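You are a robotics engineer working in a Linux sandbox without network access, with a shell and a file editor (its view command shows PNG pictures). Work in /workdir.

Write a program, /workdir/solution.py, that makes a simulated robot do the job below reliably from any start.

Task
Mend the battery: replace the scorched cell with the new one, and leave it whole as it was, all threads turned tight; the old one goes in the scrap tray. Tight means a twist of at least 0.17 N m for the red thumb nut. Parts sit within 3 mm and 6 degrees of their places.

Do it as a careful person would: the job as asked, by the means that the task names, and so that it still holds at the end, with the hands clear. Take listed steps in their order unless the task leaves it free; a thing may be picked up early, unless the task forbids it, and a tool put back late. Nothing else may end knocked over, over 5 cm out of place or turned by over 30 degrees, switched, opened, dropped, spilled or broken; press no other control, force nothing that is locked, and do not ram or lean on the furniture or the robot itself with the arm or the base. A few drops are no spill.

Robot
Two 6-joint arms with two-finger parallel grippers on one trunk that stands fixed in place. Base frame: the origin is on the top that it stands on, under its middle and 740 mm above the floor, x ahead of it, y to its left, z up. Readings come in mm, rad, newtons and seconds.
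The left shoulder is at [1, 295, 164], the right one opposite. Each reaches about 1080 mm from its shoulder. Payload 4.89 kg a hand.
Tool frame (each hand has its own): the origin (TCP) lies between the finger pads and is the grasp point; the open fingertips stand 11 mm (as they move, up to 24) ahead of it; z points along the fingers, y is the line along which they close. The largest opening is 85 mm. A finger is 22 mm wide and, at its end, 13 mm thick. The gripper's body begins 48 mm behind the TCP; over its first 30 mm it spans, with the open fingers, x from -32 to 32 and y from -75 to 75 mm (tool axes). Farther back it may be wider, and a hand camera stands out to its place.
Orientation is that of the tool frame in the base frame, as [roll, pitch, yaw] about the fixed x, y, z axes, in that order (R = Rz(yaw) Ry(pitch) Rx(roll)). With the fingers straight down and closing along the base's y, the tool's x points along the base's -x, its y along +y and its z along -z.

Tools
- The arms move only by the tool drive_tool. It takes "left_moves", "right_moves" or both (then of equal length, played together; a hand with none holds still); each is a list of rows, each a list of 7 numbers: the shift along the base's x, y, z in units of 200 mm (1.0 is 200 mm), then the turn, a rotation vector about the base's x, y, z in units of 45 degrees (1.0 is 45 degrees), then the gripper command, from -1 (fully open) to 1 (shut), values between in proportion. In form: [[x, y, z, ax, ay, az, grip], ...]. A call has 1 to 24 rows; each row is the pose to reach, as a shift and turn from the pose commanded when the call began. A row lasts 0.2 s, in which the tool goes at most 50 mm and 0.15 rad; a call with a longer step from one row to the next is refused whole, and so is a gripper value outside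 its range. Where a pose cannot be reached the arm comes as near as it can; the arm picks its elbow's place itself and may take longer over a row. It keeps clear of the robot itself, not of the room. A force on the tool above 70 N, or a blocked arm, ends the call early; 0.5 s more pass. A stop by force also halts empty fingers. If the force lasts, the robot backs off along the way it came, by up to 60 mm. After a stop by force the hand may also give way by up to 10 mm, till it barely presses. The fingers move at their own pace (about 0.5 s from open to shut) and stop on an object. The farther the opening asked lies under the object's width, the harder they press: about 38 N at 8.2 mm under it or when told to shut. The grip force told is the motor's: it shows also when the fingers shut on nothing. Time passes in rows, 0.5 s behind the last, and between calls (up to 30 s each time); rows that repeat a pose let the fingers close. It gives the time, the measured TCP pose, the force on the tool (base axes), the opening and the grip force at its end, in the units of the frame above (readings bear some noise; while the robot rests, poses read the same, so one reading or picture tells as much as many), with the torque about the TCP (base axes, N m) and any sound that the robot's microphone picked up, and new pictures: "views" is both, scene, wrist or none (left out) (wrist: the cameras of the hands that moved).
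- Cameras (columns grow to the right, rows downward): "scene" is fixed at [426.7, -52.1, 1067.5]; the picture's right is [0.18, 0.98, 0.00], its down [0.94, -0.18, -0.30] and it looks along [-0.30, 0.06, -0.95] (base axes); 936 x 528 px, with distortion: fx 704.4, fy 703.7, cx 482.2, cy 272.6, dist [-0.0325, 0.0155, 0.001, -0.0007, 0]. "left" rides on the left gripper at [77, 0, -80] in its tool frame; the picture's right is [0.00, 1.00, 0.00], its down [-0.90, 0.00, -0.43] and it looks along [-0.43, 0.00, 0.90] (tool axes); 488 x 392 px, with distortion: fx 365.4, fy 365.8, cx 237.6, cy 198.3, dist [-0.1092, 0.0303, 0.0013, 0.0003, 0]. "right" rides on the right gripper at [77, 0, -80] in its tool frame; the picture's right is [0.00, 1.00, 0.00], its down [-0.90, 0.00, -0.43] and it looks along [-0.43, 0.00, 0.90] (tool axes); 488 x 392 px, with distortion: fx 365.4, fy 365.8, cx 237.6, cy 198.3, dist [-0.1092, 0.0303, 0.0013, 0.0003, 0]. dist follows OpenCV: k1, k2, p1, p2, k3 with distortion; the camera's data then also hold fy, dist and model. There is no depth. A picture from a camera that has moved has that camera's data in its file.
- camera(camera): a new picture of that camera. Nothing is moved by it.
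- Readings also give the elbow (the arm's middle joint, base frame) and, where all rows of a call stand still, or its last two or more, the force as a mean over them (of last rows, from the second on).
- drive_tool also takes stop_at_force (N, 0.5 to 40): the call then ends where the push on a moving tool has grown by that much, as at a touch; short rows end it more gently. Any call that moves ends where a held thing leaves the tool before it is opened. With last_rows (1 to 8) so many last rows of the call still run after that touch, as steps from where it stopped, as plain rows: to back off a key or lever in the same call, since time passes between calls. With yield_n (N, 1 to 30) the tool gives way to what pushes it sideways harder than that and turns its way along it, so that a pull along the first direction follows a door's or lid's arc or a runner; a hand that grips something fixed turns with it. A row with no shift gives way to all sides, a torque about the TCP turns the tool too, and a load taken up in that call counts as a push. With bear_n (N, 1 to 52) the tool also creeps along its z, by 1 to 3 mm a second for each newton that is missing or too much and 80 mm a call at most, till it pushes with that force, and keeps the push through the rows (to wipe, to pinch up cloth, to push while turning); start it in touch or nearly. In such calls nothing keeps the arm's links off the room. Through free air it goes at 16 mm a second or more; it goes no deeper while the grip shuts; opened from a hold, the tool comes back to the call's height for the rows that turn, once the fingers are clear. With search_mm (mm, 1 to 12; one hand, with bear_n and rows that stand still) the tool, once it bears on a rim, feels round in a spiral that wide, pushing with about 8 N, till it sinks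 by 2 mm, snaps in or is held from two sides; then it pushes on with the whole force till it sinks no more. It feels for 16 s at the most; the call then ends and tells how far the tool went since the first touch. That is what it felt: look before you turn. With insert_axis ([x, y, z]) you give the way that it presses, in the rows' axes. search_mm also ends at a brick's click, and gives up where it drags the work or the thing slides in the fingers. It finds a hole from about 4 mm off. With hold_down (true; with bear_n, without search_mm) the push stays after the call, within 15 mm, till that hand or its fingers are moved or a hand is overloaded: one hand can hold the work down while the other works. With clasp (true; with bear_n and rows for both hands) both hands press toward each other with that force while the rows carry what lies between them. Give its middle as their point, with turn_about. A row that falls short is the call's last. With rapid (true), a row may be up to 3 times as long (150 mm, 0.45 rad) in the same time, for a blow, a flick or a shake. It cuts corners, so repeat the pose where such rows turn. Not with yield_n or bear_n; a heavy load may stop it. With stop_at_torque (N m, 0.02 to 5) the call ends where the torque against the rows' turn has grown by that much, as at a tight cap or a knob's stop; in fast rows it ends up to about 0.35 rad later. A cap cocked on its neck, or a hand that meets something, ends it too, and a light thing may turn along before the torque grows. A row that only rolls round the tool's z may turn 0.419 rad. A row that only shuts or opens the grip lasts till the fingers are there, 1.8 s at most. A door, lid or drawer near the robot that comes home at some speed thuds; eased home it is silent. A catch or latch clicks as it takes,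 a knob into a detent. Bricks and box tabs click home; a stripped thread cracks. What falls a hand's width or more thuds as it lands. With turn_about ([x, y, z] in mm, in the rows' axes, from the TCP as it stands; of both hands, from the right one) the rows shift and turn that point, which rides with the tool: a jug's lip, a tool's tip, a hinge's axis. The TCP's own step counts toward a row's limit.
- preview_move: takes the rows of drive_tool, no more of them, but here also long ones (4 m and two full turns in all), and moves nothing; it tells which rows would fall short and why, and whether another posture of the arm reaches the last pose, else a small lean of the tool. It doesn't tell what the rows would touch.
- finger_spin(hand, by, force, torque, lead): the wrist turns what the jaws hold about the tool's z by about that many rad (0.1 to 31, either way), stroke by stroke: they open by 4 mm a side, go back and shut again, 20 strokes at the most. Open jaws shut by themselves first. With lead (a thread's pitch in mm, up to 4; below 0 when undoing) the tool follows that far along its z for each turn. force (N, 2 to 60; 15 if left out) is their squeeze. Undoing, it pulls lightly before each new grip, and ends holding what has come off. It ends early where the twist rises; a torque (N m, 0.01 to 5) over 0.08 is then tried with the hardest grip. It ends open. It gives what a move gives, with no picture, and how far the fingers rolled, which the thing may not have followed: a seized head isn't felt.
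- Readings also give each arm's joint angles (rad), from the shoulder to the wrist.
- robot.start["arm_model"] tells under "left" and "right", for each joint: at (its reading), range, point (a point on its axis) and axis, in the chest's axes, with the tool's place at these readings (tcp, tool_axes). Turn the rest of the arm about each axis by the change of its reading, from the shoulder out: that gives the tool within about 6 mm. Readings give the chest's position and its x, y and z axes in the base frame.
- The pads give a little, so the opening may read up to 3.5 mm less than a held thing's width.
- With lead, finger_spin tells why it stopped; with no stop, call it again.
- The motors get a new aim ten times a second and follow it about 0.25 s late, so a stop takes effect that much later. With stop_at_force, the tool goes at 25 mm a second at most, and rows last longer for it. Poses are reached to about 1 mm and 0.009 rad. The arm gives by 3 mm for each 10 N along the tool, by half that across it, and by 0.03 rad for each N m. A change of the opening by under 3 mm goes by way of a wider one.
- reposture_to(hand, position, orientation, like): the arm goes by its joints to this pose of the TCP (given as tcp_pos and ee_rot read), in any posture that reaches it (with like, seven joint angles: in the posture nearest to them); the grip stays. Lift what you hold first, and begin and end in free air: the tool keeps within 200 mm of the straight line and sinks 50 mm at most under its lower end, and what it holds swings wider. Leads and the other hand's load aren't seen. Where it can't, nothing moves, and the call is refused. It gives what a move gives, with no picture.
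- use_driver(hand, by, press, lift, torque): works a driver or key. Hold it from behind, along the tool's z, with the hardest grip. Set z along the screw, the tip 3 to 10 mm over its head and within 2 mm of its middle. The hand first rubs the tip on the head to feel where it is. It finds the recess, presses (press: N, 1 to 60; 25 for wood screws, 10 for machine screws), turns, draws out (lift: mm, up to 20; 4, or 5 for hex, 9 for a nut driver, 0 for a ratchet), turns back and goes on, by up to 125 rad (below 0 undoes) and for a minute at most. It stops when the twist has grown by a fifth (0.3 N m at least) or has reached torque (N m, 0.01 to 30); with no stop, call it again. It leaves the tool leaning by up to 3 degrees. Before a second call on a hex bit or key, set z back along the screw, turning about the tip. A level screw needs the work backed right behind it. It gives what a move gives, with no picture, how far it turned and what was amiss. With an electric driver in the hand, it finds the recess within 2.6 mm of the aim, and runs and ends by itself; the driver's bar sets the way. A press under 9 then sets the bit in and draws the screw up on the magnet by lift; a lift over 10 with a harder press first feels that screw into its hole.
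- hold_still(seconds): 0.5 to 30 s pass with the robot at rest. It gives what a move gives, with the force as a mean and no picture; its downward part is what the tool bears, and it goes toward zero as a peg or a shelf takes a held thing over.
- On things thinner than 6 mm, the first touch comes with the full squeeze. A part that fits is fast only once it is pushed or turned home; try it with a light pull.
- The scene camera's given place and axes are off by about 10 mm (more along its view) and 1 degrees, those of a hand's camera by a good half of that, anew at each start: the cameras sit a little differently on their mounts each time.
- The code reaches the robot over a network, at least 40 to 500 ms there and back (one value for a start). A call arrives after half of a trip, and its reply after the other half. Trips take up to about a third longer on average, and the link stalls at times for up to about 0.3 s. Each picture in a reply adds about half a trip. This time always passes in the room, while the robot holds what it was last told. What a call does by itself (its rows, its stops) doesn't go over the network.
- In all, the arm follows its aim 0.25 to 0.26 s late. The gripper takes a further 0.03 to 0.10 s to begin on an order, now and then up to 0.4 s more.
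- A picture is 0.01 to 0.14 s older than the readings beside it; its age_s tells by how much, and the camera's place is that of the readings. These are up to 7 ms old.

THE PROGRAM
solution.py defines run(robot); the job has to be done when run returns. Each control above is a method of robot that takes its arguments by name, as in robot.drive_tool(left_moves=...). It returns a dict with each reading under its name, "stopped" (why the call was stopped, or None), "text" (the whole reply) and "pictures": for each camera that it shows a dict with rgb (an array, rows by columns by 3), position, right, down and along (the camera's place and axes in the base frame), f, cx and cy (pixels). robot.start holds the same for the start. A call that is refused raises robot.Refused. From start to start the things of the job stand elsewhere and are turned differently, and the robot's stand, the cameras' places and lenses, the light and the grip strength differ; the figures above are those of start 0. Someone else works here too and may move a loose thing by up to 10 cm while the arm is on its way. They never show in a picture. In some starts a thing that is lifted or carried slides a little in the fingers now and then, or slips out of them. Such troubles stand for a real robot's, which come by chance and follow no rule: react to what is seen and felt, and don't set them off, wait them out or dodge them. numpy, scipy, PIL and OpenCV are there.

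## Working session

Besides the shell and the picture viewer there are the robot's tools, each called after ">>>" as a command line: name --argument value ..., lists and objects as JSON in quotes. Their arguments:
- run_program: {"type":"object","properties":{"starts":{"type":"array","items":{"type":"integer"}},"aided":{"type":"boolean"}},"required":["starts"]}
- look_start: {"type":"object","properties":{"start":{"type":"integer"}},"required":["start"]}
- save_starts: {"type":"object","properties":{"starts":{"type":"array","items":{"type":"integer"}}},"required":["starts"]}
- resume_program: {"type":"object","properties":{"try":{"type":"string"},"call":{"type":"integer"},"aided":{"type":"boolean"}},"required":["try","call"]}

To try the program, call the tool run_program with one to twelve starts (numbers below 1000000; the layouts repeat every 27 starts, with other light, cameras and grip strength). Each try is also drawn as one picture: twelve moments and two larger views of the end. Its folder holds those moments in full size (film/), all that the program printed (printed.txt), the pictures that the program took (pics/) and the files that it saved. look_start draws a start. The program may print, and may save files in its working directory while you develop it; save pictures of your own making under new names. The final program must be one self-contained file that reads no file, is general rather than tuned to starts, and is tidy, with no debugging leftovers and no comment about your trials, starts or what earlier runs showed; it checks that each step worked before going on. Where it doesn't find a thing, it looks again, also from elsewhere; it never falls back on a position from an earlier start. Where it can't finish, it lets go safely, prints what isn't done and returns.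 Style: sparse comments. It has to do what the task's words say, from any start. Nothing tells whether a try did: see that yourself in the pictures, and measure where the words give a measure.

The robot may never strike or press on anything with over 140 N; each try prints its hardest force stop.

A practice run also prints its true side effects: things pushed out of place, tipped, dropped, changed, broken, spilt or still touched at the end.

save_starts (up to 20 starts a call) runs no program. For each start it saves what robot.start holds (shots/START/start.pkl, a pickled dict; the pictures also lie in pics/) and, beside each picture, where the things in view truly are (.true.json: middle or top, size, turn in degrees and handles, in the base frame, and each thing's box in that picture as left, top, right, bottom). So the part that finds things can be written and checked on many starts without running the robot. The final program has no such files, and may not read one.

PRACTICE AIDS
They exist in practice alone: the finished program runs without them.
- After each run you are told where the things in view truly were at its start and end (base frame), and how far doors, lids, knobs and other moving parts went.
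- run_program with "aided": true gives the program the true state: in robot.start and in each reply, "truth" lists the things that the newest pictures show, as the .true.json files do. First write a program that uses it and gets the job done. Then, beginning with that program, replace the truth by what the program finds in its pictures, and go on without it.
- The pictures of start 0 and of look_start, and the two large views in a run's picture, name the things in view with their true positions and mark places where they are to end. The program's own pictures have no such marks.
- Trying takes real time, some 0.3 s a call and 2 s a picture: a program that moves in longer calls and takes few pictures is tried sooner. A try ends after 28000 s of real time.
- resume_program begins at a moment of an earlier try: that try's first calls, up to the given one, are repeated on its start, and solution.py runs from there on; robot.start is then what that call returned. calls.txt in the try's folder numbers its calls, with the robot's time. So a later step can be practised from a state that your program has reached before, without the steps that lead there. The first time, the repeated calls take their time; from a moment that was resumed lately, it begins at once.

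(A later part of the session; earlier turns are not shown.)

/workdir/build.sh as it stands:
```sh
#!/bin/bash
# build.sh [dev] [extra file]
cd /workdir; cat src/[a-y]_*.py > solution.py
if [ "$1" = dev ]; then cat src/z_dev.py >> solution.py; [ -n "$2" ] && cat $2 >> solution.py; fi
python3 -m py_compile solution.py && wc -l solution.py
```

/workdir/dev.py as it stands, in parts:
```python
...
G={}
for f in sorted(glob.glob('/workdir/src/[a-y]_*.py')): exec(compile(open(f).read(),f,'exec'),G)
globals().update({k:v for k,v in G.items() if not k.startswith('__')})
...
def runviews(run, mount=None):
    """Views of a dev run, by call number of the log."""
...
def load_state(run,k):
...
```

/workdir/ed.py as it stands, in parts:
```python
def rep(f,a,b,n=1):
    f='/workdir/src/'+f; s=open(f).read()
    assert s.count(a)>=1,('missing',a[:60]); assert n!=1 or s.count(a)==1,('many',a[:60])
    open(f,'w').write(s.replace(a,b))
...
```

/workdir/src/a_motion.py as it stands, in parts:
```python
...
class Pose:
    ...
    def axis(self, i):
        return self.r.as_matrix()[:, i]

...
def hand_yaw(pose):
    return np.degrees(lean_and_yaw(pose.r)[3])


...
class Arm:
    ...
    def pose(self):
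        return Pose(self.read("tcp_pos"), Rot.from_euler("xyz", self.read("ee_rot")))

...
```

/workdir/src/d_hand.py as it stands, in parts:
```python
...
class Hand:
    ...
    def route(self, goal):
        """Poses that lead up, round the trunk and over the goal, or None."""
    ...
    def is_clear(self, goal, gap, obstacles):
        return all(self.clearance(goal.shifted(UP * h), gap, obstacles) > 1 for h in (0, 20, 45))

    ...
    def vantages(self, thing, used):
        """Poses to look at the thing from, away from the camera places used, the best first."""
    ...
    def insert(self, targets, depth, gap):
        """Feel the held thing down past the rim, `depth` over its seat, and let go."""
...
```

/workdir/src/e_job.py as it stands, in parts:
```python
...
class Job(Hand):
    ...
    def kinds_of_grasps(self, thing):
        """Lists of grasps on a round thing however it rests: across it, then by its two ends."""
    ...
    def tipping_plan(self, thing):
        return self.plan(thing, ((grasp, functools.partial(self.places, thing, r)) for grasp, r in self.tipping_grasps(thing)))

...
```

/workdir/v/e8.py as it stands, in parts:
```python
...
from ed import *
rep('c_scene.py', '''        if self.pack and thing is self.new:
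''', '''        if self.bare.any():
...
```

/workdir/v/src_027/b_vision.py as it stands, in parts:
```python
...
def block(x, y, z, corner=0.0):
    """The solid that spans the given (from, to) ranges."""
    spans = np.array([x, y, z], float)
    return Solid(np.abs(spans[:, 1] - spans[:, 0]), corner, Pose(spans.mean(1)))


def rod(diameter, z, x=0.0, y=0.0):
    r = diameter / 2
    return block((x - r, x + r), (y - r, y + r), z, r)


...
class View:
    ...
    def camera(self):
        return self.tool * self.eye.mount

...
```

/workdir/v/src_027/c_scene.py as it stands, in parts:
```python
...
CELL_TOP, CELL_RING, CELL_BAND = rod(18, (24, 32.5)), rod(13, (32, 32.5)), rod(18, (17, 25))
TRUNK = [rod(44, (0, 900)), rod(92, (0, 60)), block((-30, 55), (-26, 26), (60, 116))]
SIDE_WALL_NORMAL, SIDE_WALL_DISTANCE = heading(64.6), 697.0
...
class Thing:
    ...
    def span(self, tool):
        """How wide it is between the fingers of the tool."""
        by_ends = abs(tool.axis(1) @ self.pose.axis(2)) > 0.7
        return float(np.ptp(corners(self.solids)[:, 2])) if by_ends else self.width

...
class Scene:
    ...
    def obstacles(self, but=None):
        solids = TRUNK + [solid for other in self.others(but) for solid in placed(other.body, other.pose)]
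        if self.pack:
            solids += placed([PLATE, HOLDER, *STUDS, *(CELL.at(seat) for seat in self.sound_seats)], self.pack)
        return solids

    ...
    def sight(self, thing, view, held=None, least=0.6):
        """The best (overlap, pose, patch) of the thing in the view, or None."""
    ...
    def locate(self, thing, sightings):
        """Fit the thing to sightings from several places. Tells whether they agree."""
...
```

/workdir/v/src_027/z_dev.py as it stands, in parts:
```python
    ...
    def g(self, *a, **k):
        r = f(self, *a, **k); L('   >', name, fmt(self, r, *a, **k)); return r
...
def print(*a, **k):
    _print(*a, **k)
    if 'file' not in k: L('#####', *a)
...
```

```bash
cd /workdir; python3 - <<'E'
from ed import rep
rep('c_scene.py','TRUNK = [rod(44, (0, 900)), rod(92, (0, 60)), block((-30, 55), (-26, 26), (60, 116))]','TRUNK = [rod(44, (0, 900)), rod(92, (0, 60)), rod(76, (60, 88)), block((-40, 74), (-26, 26), (88, 108), 7)]')
E
cat > v/t2.py <<'E'
import sys; sys.path.insert(0,'/workdir')
from dev import *
eye,V=runviews('028_start58')
job=load_state('028_start58',10); sc=job.scene; nut=sc.nuts[1]
S=[sc.sight(nut,V[n]) for n in (401,406)]
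print(sc.locate(nut,S),nut.pose.p,nut.pose.axis(2))
print([(round(hand_yaw(p)),p.p.round(),p.axis(2).round(1)) for p in job.vantages(nut,[V[401].camera.p])[:3]])
obst=sc.obstacles(nut)
for gs in job.kinds_of_grasps(nut):
    ok=[g for g in gs if job.is_clear(g,nut.span(g)+9,obst) and job.route(g)]
    print(len(gs),len(ok),[(round(hand_yaw(g)),g.p.round(),g.axis(2).round(2)) for g in ok[:3]])
print(job.tipping_plan(nut) is not None)
E
python3 v/t2.py; grep -v preview runs/028_start61/log.txt | grep -E "#####|locate|draw_clear" | cut -c1-200 | sed -n 1,50p
```

```text
True [ 86.58 -16.24   5.  ] [ 0. -0. -1.]
[(-150, array([ 87., -16., 145.]), array([-0.,  0., -1.])), (-120, array([ 87., -16., 145.]), array([-0.,  0., -1.])), (0, array([ 87., -16., 145.]), array([ 0., -0., -1.]))]
378 1 [(-165, array([ 93., -14.,  31.]), array([-0.74, -0.2 , -0.64]))]
False
  27.1 ##### Done: find the pack.
  37.4    > locate ('new cell', True, '[ 238.2 -108.3    9. ] z[ 1.   -0.07 -0.  ] yaw -168', 'TRUE', [([238.0, -108.0, 9.0], 86.0, 90)])
  76.3 ##### Trouble: the held thing has slipped.
  88.2    > locate ('new cell', True, '[248.6 -82.    9. ] z[ 1.   -0.09 -0.  ] yaw -166', 'TRUE', [([248.0, -82.0, 9.0], -96.0, 90)])
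 128.2 ##### INJECTED drop ['new cell', 1, 3, 0.5146014521233577] [155.   84.8  94.1]
 128.2 ##### Trouble: the held thing has slipped.
 141.1    > locate ('new cell', True, '[110.   62.8   9. ] z[-0.97 -0.22 -0.  ] yaw 30', 'TRUE', [([110.0, 63.0, 9.0], 103.0, 90)])
 248.9    > locate ('new cell', True, '[160.2  70.3   9.1] z[-0.22  0.98 -0.  ] yaw -66', 'TRUE', [([160.0, 70.0, 9.0], 13.0, 90)])
 304.1    > locate ('new cell', True, '[145.5  69.6  32.5] z[0. 0. 1.] yaw 166', 'TRUE', [([145.0, 69.0, 33.0], 130.0, 0)])
 314.1 ##### Done: get the new cell ready.
 448.9 ##### INJECTED drop ['nut', 2, 3, 0.19907234468905383] [ 234.6 -144.9   26.9]
 448.9 ##### Trouble: the held thing has slipped.
 458.0 ##### Trouble: the held thing has slipped.
 470.5    > locate ('nut', True, '[ 221.2 -148.2   11. ] z[0. 0. 1.] yaw 0', 'TRUE', [([221.0, -148.0, 8.0], 79.0, 0), ([129.0, -41.0, 92.0], 90.0, 0)])
 470.5 ##### Done: take the first nut off.
 605.5 ##### INJECTED drop ['nut', 3, 2, 0.8107263281222699] [ 264.2 -179.9   50.7]
 605.5 ##### Trouble: the held thing has slipped.
 620.0    > locate ('nut', True, '[ 269.1 -132.4    5. ] z[ 0. -0. -1.] yaw 0', 'TRUE', [([221.0, -148.0, 8.0], 79.0, 0), ([269.0, -133.0, 8.0], -77.0, 180)])
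 620.0 ##### Done: take the second nut off.
 652.9 ##### Done: take the lid off.
 660.0 ##### Done: find the scorched cell.
 671.7    > locate ('scrap tray', True, '[106.3 174.5  15. ] z[0. 0. 1.] yaw -152', 'TRUE', [([106.0, 175.0, 4.0], 118.0, None), ([106.0, 175.0, 15.0], 118.0, 0)])
 716.3    > locate ('scorched cell', True, '[106.5 173.7  36.5] z[0. 0. 1.] yaw 90', 'TRUE', [([106.0, 174.0, 37.0], 130.0, 0)])
 716.3 ##### Done: put the scorched cell in the scrap tray.
 724.7    > locate ('new cell', True, '[145.5  69.6  32.5] z[0. 0. 1.] yaw 90', 'TRUE', [([145.0, 69.0, 33.0], 130.0, 0)])
 766.6 ##### Done: put the new cell in.
 774.5    > locate ('lid', True, '[259.6 -25.3   3.8] z[-0.  0.  1.] yaw 0', 'TRUE', [([260.0, -25.0, 14.0], 90.0, 0)])
 792.1 ##### Trouble: the held thing has slipped.
 800.6    > locate ('lid', True, '[253.8 -25.    3.5] z[-0.  0.  1.] yaw 0', 'TRUE', [([254.0, -25.0, 14.0], 90.0, 0)])
 846.8    > locate ('lid', True, '[130.1 -80.3  80.7] z[ 0. -0.  1.] yaw 0', 'TRUE', [([130.0, -80.0, 91.0], 90.0, 0)])
 846.8 ##### Done: put the lid on.
 855.7    > locate ('nut', True, '[ 221.3 -148.2   11. ] z[0. 0. 1.] yaw 0', 'TRUE', [([221.0, -148.0, 8.0], 79.0, 0), ([269.0, -133.0, 8.0], -77.0, 180)])
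 899.0 ##### Done: screw the first nut tight.
 908.8    > locate ('nut', True, '[ 269.4 -132.4    5. ] z[ 0. -0. -1.] yaw 0', 'TRUE', [([130.0, -121.0, 98.0], -154.0, 0), ([269.0, -133.0, 8.0], -77.0, 180)])
 960.2    > locate ('nut', True, '[ 234.6 -144.2   12. ] z[-0.63  0.77  0.  ] yaw 0', 'TRUE', [([130.0, -121.0, 98.0], -154.0, 0), ([236.0, -147.0, 13.0], 44.0, 90)])
1018.6    > locate ('nut', True, '[153.6  49.3  12. ] z[-0.58  0.82  0.  ] yaw -18', 'TRUE', [([130.0, -121.0, 98.0], -154.0, 0), ([155.0, 47.0, 13.0], 39.0, 90)])
1069.5    > locate ('nut', True, '[152.4  60.7  11. ] z[0. 0. 1.] yaw 0', 'TRUE', [([130.0, -121.0, 98.0], -154.0, 0), ([152.0, 61.0, 8.0], 164.0, 0)])
1110.8 ##### Done: screw the second nut tight.
1110.8 ##### Done: check the first nut again.
1114.3 ##### Done: withdraw the hand.
```

```bash
cd /workdir; ./build.sh dev; cp -r src v/src_029
```

```text
1703 solution.py
```

>>> run_program --starts '[122,123,124,125,126,127,128,129,130,131,132,133]'

```text
start 122: the program ran to its end; ended at 936 s after 421 calls; force stops 0; side effects: none; picture: runs/029_start122/film.png
truly, at the start (base frame, mm): green cell middle [154.0, -78.0, 45.0], turned 90.0 degrees; green cell middle [154.0, -54.0, 45.0], turned 90.0 degrees; green cell middle [154.0, -30.0, 45.0], turned 90.0 degrees; green cell middle [154.0, -6.0, 45.0], turned 90.0 degrees; new cell middle [240.0, 253.0, 33.0], turned 59.0 degrees; green cell middle [106.0, -6.0, 45.0], turned 90.0 degrees; green cell middle [106.0, 18.0, 45.0], turned 90.0 degrees; orange pack lid middle [130.0, -30.0, 91.0], turned 90.0 degrees; red thumb nut middle [130.0, -70.0, 92.0], turned 90.0 degrees; red thumb nut middle [130.0, 10.0, 92.0], turned 90.0 degrees; scorched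 cell middle [154.0, 18.0, 45.0], turned 90.0 degrees
truly, at the end (base frame, mm): green cell middle [153.0, -79.0, 45.0], turned 89.0 degrees; green cell middle [154.0, -55.0, 45.0], turned 89.0 degrees; green cell middle [154.0, -31.0, 45.0], turned 89.0 degrees; green cell middle [155.0, -6.0, 45.0], turned 89.0 degrees; new cell middle [155.0, 18.0, 45.0], turned 18.0 degrees; green cell middle [106.0, -6.0, 45.0], turned 90.0 degrees; green cell middle [107.0, 18.0, 45.0], turned 90.0 degrees; orange pack lid middle [130.0, -29.0, 91.0], turned 89.0 degrees; red thumb nut middle [129.0, -70.0, 92.0], turned 62.0 degrees; red thumb nut middle [131.0, 10.0, 92.0], turned 125.0 degrees; scorched cell middle [26.0, 191.0, 37.0], turned 130.0 degrees; cell holder middle [130.0, -30.0, 54.0], turned 89.0 degrees
Done: find the pack.
Done: get the new cell ready.
Done: take the first nut off.
Done: take the second nut off.
Done: take the lid off.
Done: find the scorched cell.
Done: put the scorched cell in the scrap tray.
Done: put the new cell in.
Done: put the lid on.
The nut holds 0.28 N m.
Done: screw the first nut tight.
The nut holds 0.24 N m.
Done: screw the second nut tight.
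The nut holds 0.25 N m.
Done: check the first nut again.
Done: withdraw the hand.

start 123: the program ran to its end; ended at 978 s after 411 calls; force stops 0; side effects: none; picture: runs/029_start123/film.png
truly, at the start (base frame, mm): green cell middle [154.0, -178.0, 45.0], turned 90.0 degrees; green cell middle [154.0, -154.0, 45.0], turned 90.0 degrees; green cell middle [154.0, -130.0, 45.0], turned 90.0 degrees; green cell middle [154.0, -106.0, 45.0], turned 90.0 degrees; new cell middle [238.0, -172.0, 33.0], turned -82.0 degrees; green cell middle [106.0, -106.0, 45.0], turned 90.0 degrees; green cell middle [106.0, -82.0, 45.0], turned 90.0 degrees; orange pack lid middle [130.0, -130.0, 91.0], turned 90.0 degrees; red thumb nut middle [130.0, -170.0, 92.0], turned 90.0 degrees; red thumb nut middle [130.0, -90.0, 92.0], turned 90.0 degrees; scorched cell middle [154.0, -82.0, 45.0], turned 90.0 degrees; scrap tray top [134.0, 149.0, 4.0], turned 68.0 degrees; cell holder middle [130.0, -130.0, 54.0], turned 90.0 degrees
truly, at the end (base frame, mm): green cell middle [153.0, -179.0, 45.0], turned 90.0 degrees; green cell middle [154.0, -155.0, 45.0], turned 90.0 degrees; green cell middle [154.0, -131.0, 45.0], turned 90.0 degrees; green cell middle [155.0, -106.0, 45.0], turned 89.0 degrees; new cell middle [155.0, -82.0, 45.0], turned -124.0 degrees; green cell middle [106.0, -106.0, 45.0], turned 91.0 degrees; green cell middle [106.0, -82.0, 45.0], turned 90.0 degrees; orange pack lid middle [130.0, -130.0, 91.0], turned 89.0 degrees; red thumb nut middle [129.0, -170.0, 92.0], turned -23.0 degrees; red thumb nut middle [131.0, -90.0, 92.0], turned -27.0 degrees; scorched cell middle [134.0, 148.0, 37.0], turned 130.0 degrees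; scrap tray top [134.0, 149.0, 4.0], turned 68.0 degrees; cell holder middle [130.0, -130.0, 54.0], turned 89.0 degrees; scrap tray middle [134.0, 149.0, 15.0], turned 68.0 degrees
Done: find the pack.
Done: get the new cell ready.
Done: take the first nut off.
Done: take the second nut off.
Done: take the lid off.
Done: find the scorched cell.
Done: put the scorched cell in the scrap tray.
Done: put the new cell in.
Done: put the lid on.
The nut holds 0.28 N m.
Done: screw the first nut tight.
The nut holds 0.23 N m.
Done: screw the second nut tight.
The nut holds 0.26 N m.
Done: check the first nut again.
Done: withdraw the hand.

start 124: the program ran to its end; ended at 954 s after 418 calls; force stops 0; side effects: none; picture: runs/029_start124/film.png
truly, at the start (base frame, mm): green cell middle [154.0, -128.0, 45.0], turned 90.0 degrees; green cell middle [154.0, -104.0, 45.0], turned 90.0 degrees; green cell middle [154.0, -80.0, 45.0], turned 90.0 degrees; green cell middle [154.0, -56.0, 45.0], turned 90.0 degrees; new cell middle [120.0, 57.0, 33.0], turned 157.0 degrees; green cell middle [106.0, -56.0, 45.0], turned 90.0 degrees; green cell middle [106.0, -32.0, 45.0], turned 90.0 degrees; orange pack lid middle [130.0, -80.0, 91.0], turned 90.0 degrees; red thumb nut middle [130.0, -120.0, 92.0], turned 90.0 degrees; red thumb nut middle [130.0, -40.0, 92.0], turned 90.0 degrees; scorched cell middle [154.0, -32.0, 45.0], turned 90.0 degrees; scrap tray top [49.0, 181.0, 4.0], turned 115.0 degrees
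truly, at the end (base frame, mm): green cell middle [153.0, -129.0, 45.0], turned 89.0 degrees; green cell middle [154.0, -105.0, 45.0], turned 90.0 degrees; green cell middle [154.0, -81.0, 45.0], turned 88.0 degrees; green cell middle [155.0, -57.0, 45.0], turned 88.0 degrees; new cell middle [155.0, -32.0, 45.0], turned 130.0 degrees; green cell middle [107.0, -56.0, 45.0], turned 90.0 degrees; green cell middle [107.0, -32.0, 45.0], turned 90.0 degrees; orange pack lid middle [129.0, -81.0, 91.0], turned 89.0 degrees; red thumb nut middle [129.0, -120.0, 92.0], turned 98.0 degrees; red thumb nut middle [131.0, -40.0, 92.0], turned 101.0 degrees; cell holder middle [130.0, -80.0, 54.0], turned 89.0 degrees
Done: find the pack.
Done: get the new cell ready.
Done: take the first nut off.
Done: take the second nut off.
Done: take the lid off.
Done: find the scorched cell.
Done: put the scorched cell in the scrap tray.
Done: put the new cell in.
Done: put the lid on.
The nut holds 0.30 N m.
Done: screw the first nut tight.
The nut holds 0.31 N m.
Done: screw the second nut tight.
The nut holds 0.34 N m.
Done: check the first nut again.
Done: withdraw the hand.

start 125: the program ran to its end; ended at 967 s after 431 calls; force stops 0; side effects: none; picture: runs/029_start125/film.png
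truly, at the start (base frame, mm): green cell middle [154.0, -128.0, 45.0], turned 90.0 degrees; green cell middle [154.0, -104.0, 45.0], turned 90.0 degrees; green cell middle [154.0, -80.0, 45.0], turned 90.0 degrees; green cell middle [154.0, -56.0, 45.0], turned 90.0 degrees; green cell middle [106.0, -32.0, 45.0], turned 90.0 degrees; orange pack lid middle [130.0, -80.0, 91.0], turned 90.0 degrees; red thumb nut middle [130.0, -120.0, 92.0], turned 90.0 degrees; red thumb nut middle [130.0, -40.0, 92.0], turned 90.0 degrees; scorched cell middle [154.0, -32.0, 45.0], turned 90.0 degrees
truly, at the end (base frame, mm): green cell middle [153.0, -129.0, 45.0], turned 90.0 degrees; green cell middle [154.0, -105.0, 45.0], turned 90.0 degrees; green cell middle [154.0, -81.0, 45.0], turned 89.0 degrees; green cell middle [155.0, -57.0, 45.0], turned 89.0 degrees; new cell middle [155.0, -33.0, 45.0], turned -139.0 degrees; green cell middle [107.0, -32.0, 45.0], turned 90.0 degrees; orange pack lid middle [130.0, -80.0, 91.0], turned 89.0 degrees; red thumb nut middle [129.0, -120.0, 92.0], turned 98.0 degrees; red thumb nut middle [131.0, -40.0, 92.0], turned 131.0 degrees; scorched cell middle [109.0, 144.0, 37.0], turned 131.0 degrees; scrap tray top [108.0, 145.0, 4.0], turned 69.0 degrees; cell holder middle [130.0, -80.0, 54.0], turned 89.0 degrees; scrap tray middle [108.0, 145.0, 15.0], turned 69.0 degrees
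Done: find the pack.
Done: get the new cell ready.
Done: take the first nut off.
Done: take the second nut off.
Done: take the lid off.
Done: find the scorched cell.
Done: put the scorched cell in the scrap tray.
Done: put the new cell in.
Done: put the lid on.
The nut holds 0.27 N m.
Done: screw the first nut tight.
The nut holds 0.29 N m.
Done: screw the second nut tight.
The nut holds 0.30 N m.
Done: check the first nut again.
Done: withdraw the hand.

start 126: the program ran to its end; ended at 447 s after 513 calls; force stops 0; side effects: none; picture: runs/029_start126/film.png
truly, at the start (base frame, mm): green cell middle [154.0, -28.0, 45.0], turned 90.0 degrees; green cell middle [154.0, -4.0, 45.0], turned 90.0 degrees; green cell middle [154.0, 20.0, 45.0], turned 90.0 degrees; green cell middle [154.0, 44.0, 45.0], turned 90.0 degrees; new cell middle [175.0, 153.0, 9.0], turned 2.0 degrees; green cell middle [106.0, -28.0, 45.0], turned 90.0 degrees; orange pack lid middle [130.0, 20.0, 91.0], turned 90.0 degrees; red thumb nut middle [130.0, -20.0, 92.0], turned 90.0 degrees; red thumb nut middle [130.0, 60.0, 92.0], turned 90.0 degrees; scorched cell middle [154.0, 68.0, 45.0], turned 90.0 degrees; scrap tray top [73.0, 221.0, 4.0], turned 87.0 degrees; green sample tube middle [245.0, 563.0, 42.0], turned 90.0 degrees; purple sample tube middle [245.0, 619.0, 42.0], turned 90.0 degrees; red sample tube middle [245.0, 675.0, 42.0], turned 90.0 degrees; blue sample tube middle [245.0, 731.0, 42.0], turned 90.0 degrees; yellow sample tube middle [245.0, 787.0, 42.0], turned 90.0 degrees
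truly, at the end (base frame, mm): green cell middle [154.0, -28.0, 45.0], turned 90.0 degrees; green cell middle [154.0, -4.0, 45.0], turned 90.0 degrees; green cell middle [154.0, 20.0, 45.0], turned 90.0 degrees; green cell middle [154.0, 44.0, 45.0], turned 90.0 degrees; new cell middle [210.0, -146.0, 9.0], turned 2.0 degrees; green cell middle [106.0, -28.0, 45.0], turned 90.0 degrees; orange pack lid middle [130.0, 20.0, 91.0], turned 90.0 degrees; red thumb nut middle [130.0, -20.0, 92.0], turned 90.0 degrees; red thumb nut middle [130.0, 60.0, 92.0], turned 90.0 degrees; scorched cell middle [154.0, 68.0, 45.0], turned 90.0 degrees; scrap tray top [73.0, 221.0, 4.0], turned 87.0 degrees; cell holder middle [130.0, 20.0, 54.0], turned 90.0 degrees
Done: find the pack.
Trouble: the fingers met something at the new cell.
Trouble: the fingers met something at the new cell.
Trouble: the fingers met something at the new cell.
Trouble: the fingers met something at the new cell.
Trouble: the fingers met something at the new cell.
Trouble: the fingers met something at the new cell.
Trouble: the fingers met something at the new cell.
Trouble: the fingers met something at the new cell.
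Trouble: the fingers met something at the new cell.
Stopped: the step failed again and again. Not done: get the new cell ready; take the first nut off; take the second nut off; take the lid off; find the scorched cell; put the scorched cell in the scrap tray; put the new cell in; put the lid on; screw the first nut tight; screw the second nut tight; check the first nut again; withdraw the hand.

start 127: the program ran to its end; ended at 900 s after 393 calls; force stops 0; side effects: none; picture: runs/029_start127/film.png
truly, at the start (base frame, mm): green cell middle [154.0, -128.0, 45.0], turned 90.0 degrees; green cell middle [154.0, -104.0, 45.0], turned 90.0 degrees; green cell middle [154.0, -80.0, 45.0], turned 90.0 degrees; green cell middle [154.0, -56.0, 45.0], turned 90.0 degrees; new cell middle [87.0, -264.0, 33.0], turned 153.0 degrees; green cell middle [106.0, -80.0, 45.0], turned 90.0 degrees; green cell middle [106.0, -56.0, 45.0], turned 90.0 degrees; green cell middle [106.0, -32.0, 45.0], turned 90.0 degrees; orange pack lid middle [130.0, -80.0, 91.0], turned 90.0 degrees; red thumb nut middle [130.0, -120.0, 92.0], turned 90.0 degrees; red thumb nut middle [130.0, -40.0, 92.0], turned 90.0 degrees; scorched cell middle [154.0, -32.0, 45.0], turned 90.0 degrees; scrap tray top [83.0, 121.0, 4.0], turned 86.0 degrees; cell holder middle [130.0, -80.0, 54.0], turned 90.0 degrees
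truly, at the end (base frame, mm): green cell middle [153.0, -129.0, 45.0], turned 90.0 degrees; green cell middle [154.0, -105.0, 45.0], turned 91.0 degrees; green cell middle [154.0, -81.0, 45.0], turned 89.0 degrees; green cell middle [155.0, -56.0, 45.0], turned 89.0 degrees; new cell middle [155.0, -33.0, 45.0], turned 112.0 degrees; green cell middle [106.0, -80.0, 45.0], turned 89.0 degrees; green cell middle [106.0, -56.0, 45.0], turned 89.0 degrees; green cell middle [107.0, -32.0, 45.0], turned 89.0 degrees; orange pack lid middle [130.0, -80.0, 91.0], turned 89.0 degrees; red thumb nut middle [130.0, -120.0, 92.0], turned 101.0 degrees; red thumb nut middle [131.0, -40.0, 92.0], turned 121.0 degrees; scorched cell middle [83.0, 120.0, 37.0], turned 130.0 degrees; scrap tray top [83.0, 121.0, 4.0], turned 86.0 degrees; cell holder middle [130.0, -80.0, 54.0], turned 89.0 degrees; scrap tray middle [83.0, 121.0, 15.0], turned 86.0 degrees
Done: find the pack.
Done: get the new cell ready.
Done: take the first nut off.
Done: take the second nut off.
Done: take the lid off.
Done: find the scorched cell.
Done: put the scorched cell in the scrap tray.
Done: put the new cell in.
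Done: put the lid on.
The nut holds 0.28 N m.
Done: screw the first nut tight.
The nut holds 0.23 N m.
Done: screw the second nut tight.
The nut holds 0.27 N m.
Done: check the first nut again.
Done: withdraw the hand.

start 128: the program ran to its end; ended at 1020 s after 447 calls; force stops 0; side effects: none; picture: runs/029_start128/film.png
truly, at the start (base frame, mm): green cell middle [154.0, -78.0, 45.0], turned 90.0 degrees; green cell middle [154.0, -54.0, 45.0], turned 90.0 degrees; green cell middle [154.0, -30.0, 45.0], turned 90.0 degrees; green cell middle [154.0, -6.0, 45.0], turned 90.0 degrees; new cell middle [75.0, -190.0, 33.0], turned 20.0 degrees; orange pack lid middle [130.0, -30.0, 91.0], turned 90.0 degrees; red thumb nut middle [130.0, -70.0, 92.0], turned 90.0 degrees; red thumb nut middle [130.0, 10.0, 92.0], turned 90.0 degrees; scorched cell middle [154.0, 18.0, 45.0], turned 90.0 degrees; scrap tray top [126.0, 175.0, 4.0], turned 91.0 degrees
truly, at the end (base frame, mm): green cell middle [153.0, -78.0, 45.0], turned 88.0 degrees; green cell middle [154.0, -54.0, 45.0], turned 89.0 degrees; green cell middle [154.0, -30.0, 45.0], turned 89.0 degrees; green cell middle [155.0, -6.0, 45.0], turned 89.0 degrees; new cell middle [155.0, 18.0, 45.0], turned -22.0 degrees; orange pack lid middle [129.0, -29.0, 91.0], turned 89.0 degrees; red thumb nut middle [129.0, -70.0, 92.0], turned 97.0 degrees; red thumb nut middle [131.0, 10.0, 92.0], turned -26.0 degrees; scorched cell middle [125.0, 174.0, 37.0], turned 129.0 degrees; scrap tray top [126.0, 175.0, 4.0], turned 91.0 degrees; cell holder middle [130.0, -30.0, 54.0], turned 89.0 degrees; scrap tray middle [126.0, 175.0, 15.0], turned 91.0 degrees
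Done: find the pack.
Done: get the new cell ready.
Done: take the first nut off.
Done: take the second nut off.
Done: take the lid off.
Done: find the scorched cell.
Done: put the scorched cell in the scrap tray.
Done: put the new cell in.
Trouble: the lid is not where it was.
Done: put the lid on.
The nut holds 0.27 N m.
Done: screw the first nut tight.
The nut holds 0.22 N m.
Done: screw the second nut tight.
The nut holds 0.26 N m.
Done: check the first nut again.
Done: withdraw the hand.

start 129: the program ran to its end; ended at 886 s after 397 calls; force stops 0; side effects: none; picture: runs/029_start129/film.png
truly, at the start (base frame, mm): green cell middle [154.0, -28.0, 45.0], turned 90.0 degrees; green cell middle [154.0, -4.0, 45.0], turned 90.0 degrees; green cell middle [154.0, 20.0, 45.0], turned 90.0 degrees; green cell middle [154.0, 44.0, 45.0], turned 90.0 degrees; new cell middle [283.0, -51.0, 33.0], turned 93.0 degrees; green cell middle [106.0, -28.0, 45.0], turned 90.0 degrees; green cell middle [106.0, -4.0, 45.0], turned 90.0 degrees; green cell middle [106.0, 44.0, 45.0], turned 90.0 degrees; orange pack lid middle [130.0, 20.0, 91.0], turned 90.0 degrees; red thumb nut middle [130.0, -20.0, 92.0], turned 90.0 degrees; red thumb nut middle [130.0, 60.0, 92.0], turned 90.0 degrees; scorched cell middle [154.0, 68.0, 45.0], turned 90.0 degrees; green sample tube middle [245.0, 563.0, 42.0], turned 90.0 degrees; purple sample tube middle [245.0, 619.0, 42.0], turned 90.0 degrees; red sample tube middle [245.0, 675.0, 42.0], turned 90.0 degrees; cell holder middle [130.0, 20.0, 54.0], turned 90.0 degrees
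truly, at the end (base frame, mm): green cell middle [154.0, -29.0, 45.0], turned 89.0 degrees; green cell middle [154.0, -5.0, 45.0], turned 89.0 degrees; green cell middle [154.0, 20.0, 45.0], turned 87.0 degrees; green cell middle [155.0, 44.0, 45.0], turned 87.0 degrees; new cell middle [155.0, 68.0, 45.0], turned 34.0 degrees; green cell middle [105.0, -28.0, 45.0], turned 89.0 degrees; green cell middle [105.0, -3.0, 45.0], turned 89.0 degrees; orange pack lid middle [131.0, 21.0, 91.0], turned 89.0 degrees; red thumb nut middle [130.0, -20.0, 92.0], turned 2.0 degrees; red thumb nut middle [131.0, 60.0, 92.0], turned 118.0 degrees; scorched cell middle [70.0, 221.0, 37.0], turned 130.0 degrees; cell holder middle [130.0, 20.0, 54.0], turned 89.0 degrees
Done: find the pack.
Done: get the new cell ready.
Done: take the first nut off.
Done: take the second nut off.
Done: take the lid off.
Done: find the scorched cell.
Done: put the scorched cell in the scrap tray.
Done: put the new cell in.
Done: put the lid on.
The nut holds 0.28 N m.
Done: screw the first nut tight.
The nut holds 0.25 N m.
Done: screw the second nut tight.
The nut holds 0.26 N m.
Done: check the first nut again.
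Done: withdraw the hand.

start 130: the program ran to its end; ended at 911 s after 404 calls; force stops 0; side effects: none; picture: runs/029_start130/film.png
truly, at the start (base frame, mm): green cell middle [154.0, -128.0, 45.0], turned 90.0 degrees; green cell middle [154.0, -104.0, 45.0], turned 90.0 degrees; green cell middle [154.0, -80.0, 45.0], turned 90.0 degrees; green cell middle [154.0, -56.0, 45.0], turned 90.0 degrees; new cell middle [286.0, 88.0, 33.0], turned -164.0 degrees; green cell middle [106.0, -32.0, 45.0], turned 90.0 degrees; orange pack lid middle [130.0, -80.0, 91.0], turned 90.0 degrees; red thumb nut middle [130.0, -120.0, 92.0], turned 90.0 degrees; red thumb nut middle [130.0, -40.0, 92.0], turned 90.0 degrees; scorched cell middle [154.0, -32.0, 45.0], turned 90.0 degrees
truly, at the end (base frame, mm): green cell middle [153.0, -129.0, 45.0], turned 89.0 degrees; green cell middle [154.0, -105.0, 45.0], turned 89.0 degrees; green cell middle [154.0, -81.0, 45.0], turned 89.0 degrees; green cell middle [155.0, -56.0, 45.0], turned 89.0 degrees; new cell middle [155.0, -32.0, 45.0], turned 154.0 degrees; green cell middle [106.0, -32.0, 45.0], turned 89.0 degrees; orange pack lid middle [130.0, -79.0, 91.0], turned 89.0 degrees; red thumb nut middle [129.0, -120.0, 92.0], turned 61.0 degrees; red thumb nut middle [131.0, -40.0, 92.0], turned 125.0 degrees; scorched cell middle [46.0, 163.0, 37.0], turned 130.0 degrees; scrap tray top [45.0, 163.0, 4.0], turned 60.0 degrees; cell holder middle [130.0, -80.0, 54.0], turned 89.0 degrees; scrap tray middle [45.0, 163.0, 15.0], turned 60.0 degrees
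Done: find the pack.
Done: get the new cell ready.
Done: take the first nut off.
Done: take the second nut off.
Done: take the lid off.
Done: find the scorched cell.
Done: put the scorched cell in the scrap tray.
Done: put the new cell in.
Done: put the lid on.
The nut holds 0.22 N m.
Done: screw the first nut tight.
The nut holds 0.25 N m.
Done: screw the second nut tight.
The nut holds 0.25 N m.
Done: check the first nut again.
Done: withdraw the hand.

start 131: the program ran to its end; ended at 942 s after 421 calls; force stops 0; side effects: none; picture: runs/029_start131/film.png
truly, at the start (base frame, mm): green cell middle [104.0, -178.0, 45.0], turned 90.0 degrees; green cell middle [104.0, -154.0, 45.0], turned 90.0 degrees; green cell middle [104.0, -130.0, 45.0], turned 90.0 degrees; green cell middle [104.0, -106.0, 45.0], turned 90.0 degrees; green cell middle [56.0, -82.0, 45.0], turned 90.0 degrees; orange pack lid middle [80.0, -130.0, 91.0], turned 90.0 degrees; red thumb nut middle [80.0, -170.0, 92.0], turned 90.0 degrees; red thumb nut middle [80.0, -90.0, 92.0], turned 90.0 degrees; scorched cell middle [104.0, -82.0, 45.0], turned 90.0 degrees
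truly, at the end (base frame, mm): green cell middle [103.0, -179.0, 45.0], turned 90.0 degrees; green cell middle [104.0, -155.0, 45.0], turned 90.0 degrees; green cell middle [104.0, -131.0, 45.0], turned 88.0 degrees; green cell middle [105.0, -107.0, 45.0], turned 89.0 degrees; new cell middle [105.0, -82.0, 45.0], turned -68.0 degrees; green cell middle [57.0, -81.0, 45.0], turned 90.0 degrees; orange pack lid middle [80.0, -130.0, 91.0], turned 89.0 degrees; red thumb nut middle [79.0, -170.0, 92.0], turned -5.0 degrees; red thumb nut middle [81.0, -90.0, 92.0], turned -16.0 degrees; scorched cell middle [65.0, 148.0, 37.0], turned 128.0 degrees; scrap tray top [66.0, 147.0, 4.0], turned 102.0 degrees; cell holder middle [80.0, -130.0, 54.0], turned 89.0 degrees; scrap tray middle [66.0, 147.0, 15.0], turned 102.0 degrees
Done: find the pack.
Done: get the new cell ready.
Done: take the first nut off.
Done: take the second nut off.
Done: take the lid off.
Done: find the scorched cell.
Done: put the scorched cell in the scrap tray.
Done: put the new cell in.
Trouble: a pose was not reached.
Done: put the lid on.
The nut holds 0.24 N m.
Done: screw the first nut tight.
The nut holds 0.26 N m.
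Done: screw the second nut tight.
The nut holds 0.23 N m.
Done: check the first nut again.
Done: withdraw the hand.

start 132: the program ran to its end; ended at 1029 s after 423 calls; force stops 0; side effects: none; picture: runs/029_start132/film.png
truly, at the start (base frame, mm): green cell middle [154.0, -128.0, 45.0], turned 90.0 degrees; green cell middle [154.0, -104.0, 45.0], turned 90.0 degrees; green cell middle [154.0, -80.0, 45.0], turned 90.0 degrees; green cell middle [154.0, -56.0, 45.0], turned 90.0 degrees; new cell middle [55.0, 55.0, 33.0], turned -22.0 degrees; green cell middle [106.0, -32.0, 45.0], turned 90.0 degrees; orange pack lid middle [130.0, -80.0, 91.0], turned 90.0 degrees; red thumb nut middle [130.0, -120.0, 92.0], turned 90.0 degrees; red thumb nut middle [130.0, -40.0, 92.0], turned 90.0 degrees; scorched cell middle [154.0, -32.0, 45.0], turned 90.0 degrees
truly, at the end (base frame, mm): green cell middle [153.0, -129.0, 45.0], turned 91.0 degrees; green cell middle [154.0, -104.0, 45.0], turned 91.0 degrees; green cell middle [155.0, -80.0, 45.0], turned 89.0 degrees; green cell middle [155.0, -56.0, 45.0], turned 91.0 degrees; new cell middle [155.0, -32.0, 45.0], turned -61.0 degrees; green cell middle [107.0, -31.0, 45.0], turned 91.0 degrees; orange pack lid middle [130.0, -79.0, 91.0], turned 89.0 degrees; red thumb nut middle [130.0, -120.0, 92.0], turned 98.0 degrees; red thumb nut middle [131.0, -40.0, 92.0], turned 118.0 degrees; scorched cell middle [125.0, 179.0, 37.0], turned 131.0 degrees; scrap tray top [125.0, 180.0, 4.0], turned 89.0 degrees; cell holder middle [130.0, -80.0, 54.0], turned 89.0 degrees; scrap tray middle [125.0, 180.0, 15.0], turned 89.0 degrees
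Done: find the pack.
Done: get the new cell ready.
Done: take the first nut off.
Done: take the second nut off.
Done: take the lid off.
Done: find the scorched cell.
Done: put the scorched cell in the scrap tray.
Done: put the new cell in.
Done: put the lid on.
The nut holds 0.28 N m.
Done: screw the first nut tight.
The nut holds 0.28 N m.
Done: screw the second nut tight.
The nut holds 0.23 N m.
Done: check the first nut again.
Done: withdraw the hand.

start 133: the program ran to its end; ended at 888 s after 394 calls; force stops 0; side effects: none; picture: runs/029_start133/film.png
truly, at the start (base frame, mm): green cell middle [104.0, -178.0, 45.0], turned 90.0 degrees; green cell middle [104.0, -154.0, 45.0], turned 90.0 degrees; green cell middle [104.0, -130.0, 45.0], turned 90.0 degrees; green cell middle [104.0, -106.0, 45.0], turned 90.0 degrees; new cell middle [-21.0, -182.0, 33.0], turned -67.0 degrees; green cell middle [56.0, -82.0, 45.0], turned 90.0 degrees; orange pack lid middle [80.0, -130.0, 91.0], turned 90.0 degrees; red thumb nut middle [80.0, -170.0, 92.0], turned 90.0 degrees; red thumb nut middle [80.0, -90.0, 92.0], turned 90.0 degrees; scorched cell middle [104.0, -82.0, 45.0], turned 90.0 degrees; scrap tray top [87.0, 142.0, 4.0], turned 78.0 degrees
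truly, at the end (base frame, mm): green cell middle [103.0, -178.0, 45.0], turned 90.0 degrees; green cell middle [103.0, -155.0, 45.0], turned 90.0 degrees; green cell middle [104.0, -131.0, 45.0], turned 89.0 degrees; green cell middle [104.0, -106.0, 45.0], turned 89.0 degrees; new cell middle [105.0, -82.0, 45.0], turned -94.0 degrees; green cell middle [57.0, -81.0, 45.0], turned 90.0 degrees; orange pack lid middle [80.0, -129.0, 91.0], turned 89.0 degrees; red thumb nut middle [79.0, -170.0, 92.0], turned 101.0 degrees; red thumb nut middle [81.0, -90.0, 92.0], turned 120.0 degrees; scorched cell middle [87.0, 141.0, 37.0], turned 131.0 degrees; scrap tray top [87.0, 142.0, 4.0], turned 78.0 degrees; cell holder middle [80.0, -130.0, 54.0], turned 89.0 degrees; scrap tray middle [87.0, 142.0, 15.0], turned 78.0 degrees
Done: find the pack.
Done: get the new cell ready.
Done: take the first nut off.
Done: take the second nut off.
Done: take the lid off.
Done: find the scorched cell.
Done: put the scorched cell in the scrap tray.
Done: put the new cell in.
Done: put the lid on.
The nut holds 0.23 N m.
Done: screw the first nut tight.
The nut holds 0.23 N m.
Done: screw the second nut tight.
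The nut holds 0.27 N m.
Done: check the first nut again.
Done: withdraw the hand.
```

```bash
cd /workdir; grep -v preview runs/029_start126/log.txt | sed -n '25,100p' | sed -e "s/stopped in row \([0-9]*\) (right hand): the force on the tool changed by as much as was asked.*/STOP\1/" -e "s/  */ /g" | grep -v "camer\|sight" | cut -c1-190
```

```text
 27.5 ##### Done: find the pack.
 32.9 20 r drive [174.4 153.7 145.5] yaw -150 lean 0.6 gap 85.2 F [ 0.2 0. -1.2] Tz 0.02 
 38.0 23 r drive [174.5 151.8 144.9] yaw -60 lean 0.5 gap 85.2 F [ 0. 0.6 -0.9] Tz -0.02 
 38.0 > locate ('new cell', True, '[174.7 153. 9. ] z[-0.04 1. 0. ] yaw 108', 'TRUE', [])
 48.5 51 r drive [174.6 151.7 152. ] yaw -60 lean 0.6 gap 85.2 F [-0.3 0. -0.7] Tz 0.00 
 49.9 52 r drive [191.1 151.3 152.4] yaw -60 lean 0.5 gap 33.6 F [ 0.2 -0.2 -0.4] Tz -0.04 
 54.7 53 r drive [189.8 143.9 151.5] yaw -184 lean 26.4 gap 33.6 F [-0.1 0.3 -0.9] Tz 0.01 
 58.2 54 r drive [189.8 140.2 152.2] yaw -268 lean 45.2 gap 33.6 F [ 0.1 0.3 -0.1] Tz -0.01 
 59.1 55 r drive [177.3 139.8 151.6] yaw -268 lean 44.9 gap 33.6 F [-0.2 0.6 -0.2] Tz 0.04 
 64.1 56 r drive {'stop_at_force': 5.0} [174.8 138.9 50.1] yaw -268 lean 45.0 gap 33.6 F [0.5 0.6 0.8] Tz -0.02 
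 65.0 57 r drive [175.5 139.8 50.1] yaw -268 lean 44.9 gap 33.6 F [0. 0.6 0. ] Tz 0.04 
 65.0 > refit ('new cell', '[174.9 152.3 9. ] z[-0.04 1. 0. ] yaw 108', 'was', '[174.7 153. 9. ] z[-0.04 1. 0. ] yaw 108', 'tool-d', '[-0.5 0.2 0.5]', 'TRUE', [])
 67.7 59 r drive {'stop_at_force': 4.5} [175.1 139.4 27. ] yaw -267 lean 45.0 gap 33.6 F [-0.5 -0.2 0.5] Tz 0.03 
 69.0 60 r drive [174.9 139.4 27.1] yaw -268 lean 45.0 gap 17.8 F [-1. -1. -0.3] Tz 0.06 
 70.8 61 r drive {'stop_at_force': 8.0} [174.9 139.2 29.8] yaw -267 lean 45.0 gap 17.8 F [-0.3 -0.3 -0.1] Tz 0.00 
 72.5 62 r hold_ {'seconds': 1.0} [174.9 139.2 29.8] yaw -267 lean 45.0 gap 17.8 F [-0.8 -0.3 -0.6] Tz 0.00 
 74.0 63 r drive {'stop_at_force': 4.5} [175. 139.3 34.9] yaw -267 lean 45.0 gap 17.8 F [-0.5 0.8 -0.5] Tz 0.04 
 153.6 320 r drive [176.1 140.1 143.9] yaw -267 lean 45.0 gap 17.8 F [ 0.7 -0.2 -1.2] Tz -0.02 
 156.3 321 r drive [ 208.8 -160.2 145.1] yaw -268 lean 45.0 gap 17.8 F [-0.5 0.2 -0.2] Tz -0.01 
 160.9 322 r drive {'stop_at_force': 5.0} [ 211.6 -158.2 49.7] yaw -268 lean 45.0 gap 17.8 F [ 0.3 -0.7 -0.5] Tz -0.02 
 163.4 323 r drive {'stop_at_force': 3.0} [ 210.1 -157.9 32. ] yaw -268 lean 45.0 gap 17.8 F [ 0. -1. 1.4] Tz -0.03 STOP9
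 164.6 324 r drive {'stop_at_force': 3.0} [ 210.1 -157.8 32. ] yaw -268 lean 45.0 gap 17.8 F [-0.7 -0.1 -1.1] Tz -0.02 STOP2
 165.7 325 r drive [ 210. -157.8 31.9] yaw -268 lean 45.0 gap 32.0 F [ 0.1 0.4 -0.2] Tz 0.02 
 168.5 327 r drive [ 208.3 -157.6 146.8] yaw -268 lean 44.8 gap 32.0 F [ 0.3 -0.6 0.1] Tz -0.01 
 171.6 328 r drive [ 212.3 -145.6 147. ] yaw -240 lean 0.5 gap 84.9 F [-0.3 0.1 0.4] Tz -0.02 
 176.6 331 r drive [ 210.2 -146. 145.5] yaw -150 lean 0.3 gap 84.9 F [-0.3 0.3 -0.6] Tz 0.00 
 176.6 > locate ('new cell', True, '[ 210.2 -146. 9. ] z[-0.03 1. 0. ] yaw 135', 'TRUE', [])
 183.7 339 r drive [ 209.6 -147.9 146.7] yaw -89 lean 45.2 gap 34.3 F [ 0.5 -0.3 0.7] Tz 0.05 
 188.4 340 r drive {'stop_at_force': 5.0} [ 210.7 -147.1 50.3] yaw -88 lean 44.9 gap 34.3 F [ 0.8 -0.6 0.4] Tz -0.01 
 189.3 341 r drive [ 210.1 -147.9 50.1] yaw -88 lean 44.9 gap 34.3 F [-0.6 -0.9 -0.4] Tz 0.04 
 189.3 > refit ('new cell', '[ 209.9 -146. 9. ] z[-0.03 1. 0. ] yaw 135', 'was', '[ 210.2 -146. 9. ] z[-0.03 1. 0. ] yaw 135', 'tool-d', '[-0.1 0.3 -0.1]', 'TRUE', [])
 192.0 343 r drive {'stop_at_force': 4.5} [ 210.4 -147.6 32.3] yaw -88 lean 44.8 gap 34.3 F [ 0.2 -0.1 0.7] Tz -0.01 STOP7
 193.2 344 r drive {'stop_at_force': 4.5} [ 210.4 -147.4 32.2] yaw -88 lean 44.7 gap 34.3 F [ 0.3 -0.6 1.2] Tz -0.03 STOP2
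 193.2 ##### Trouble: the fingers met something at the new cell.
 195.9 345 r drive {'stop_at_force': 5.0} [ 210.1 -147.6 60.1] yaw -88 lean 45.0 gap 34.3 F [-1. -0.2 0.2] Tz 0.01 
 198.6 347 r drive [ 210.8 -147.6 145.9] yaw -88 lean 44.9 gap 34.3 F [-0.4 -0.1 0.2] Tz -0.03 
 200.9 348 r drive [ 209.5 -145.6 144.9] yaw -90 lean 0.1 gap 85.2 F [-0.2 0.1 0.6] Tz 0.01 
 205.8 351 r drive [ 210.5 -145.2 145. ] yaw 0 lean 0.2 gap 85.2 F [0.2 0.3 0.9] Tz 0.01 
 205.8 > locate ('new cell', True, '[ 210.1 -146. 9. ] z[-0.03 1. 0. ] yaw 135', 'TRUE', [])
 209.9 359 r drive [ 210.4 -145.1 149.3] yaw 0 lean 0.3 gap 85.2 F [-0.9 -0.7 -0.5] Tz -0.01 
 214.4 360 r drive [ 209.7 -147.8 148. ] yaw -88 lean 44.8 gap 34.1 F [ 0. -0.1 -0.9] Tz -0.01 
 219.2 361 r drive {'stop_at_force': 5.0} [ 210.9 -147. 50.3] yaw -88 lean 44.6 gap 34.1 F [ 0.7 -0.1 -0.1] Tz 0.01 
 220.1 362 r drive [ 209.9 -147.8 50.6] yaw -88 lean 45.3 gap 34.1 F [0.1 0.2 0.1] Tz -0.03 
 220.1 > refit ('new cell', '[ 209.6 -146.2 9. ] z[-0.03 1. 0. ] yaw 135', 'was', '[ 210.1 -146. 9. ] z[-0.03 1. 0. ] yaw 135', 'tool-d', '[0.2 0.5 0.2]', 'TRUE', [])
 222.7 364 r drive {'stop_at_force': 4.5} [ 209.8 -147.4 33.8] yaw -88 lean 45.1 gap 34.1 F [-0.1 0.3 -0.3] Tz -0.01 STOP7
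 223.9 365 r drive {'stop_at_force': 4.5} [ 209.9 -147.2 33.3] yaw -88 lean 44.9 gap 34.1 F [-0.1 -0.4 0.2] Tz 0.00 STOP2
 223.9 ##### Trouble: the fingers met something at the new cell.
 226.6 366 r drive {'stop_at_force': 5.0} [ 210.1 -148. 62. ] yaw -88 lean 45.1 gap 34.1 F [-0.3 0.1 -0.1] Tz 0.00 
 229.3 368 r drive [ 209.5 -146.7 145. ] yaw -88 lean 45.0 gap 34.1 F [ 0.2 -0.1 -0.5] Tz -0.01 
 231.7 369 r drive [ 210.5 -147.1 144.2] yaw -90 lean 0.1 gap 85.1 F [0. 0.6 0.6] Tz 0.04 
 236.6 372 r drive [ 209.9 -145. 145.5] yaw -180 lean 0.2 gap 85.1 F [ 0.3 0.4 -0.1] Tz 0.04 
```

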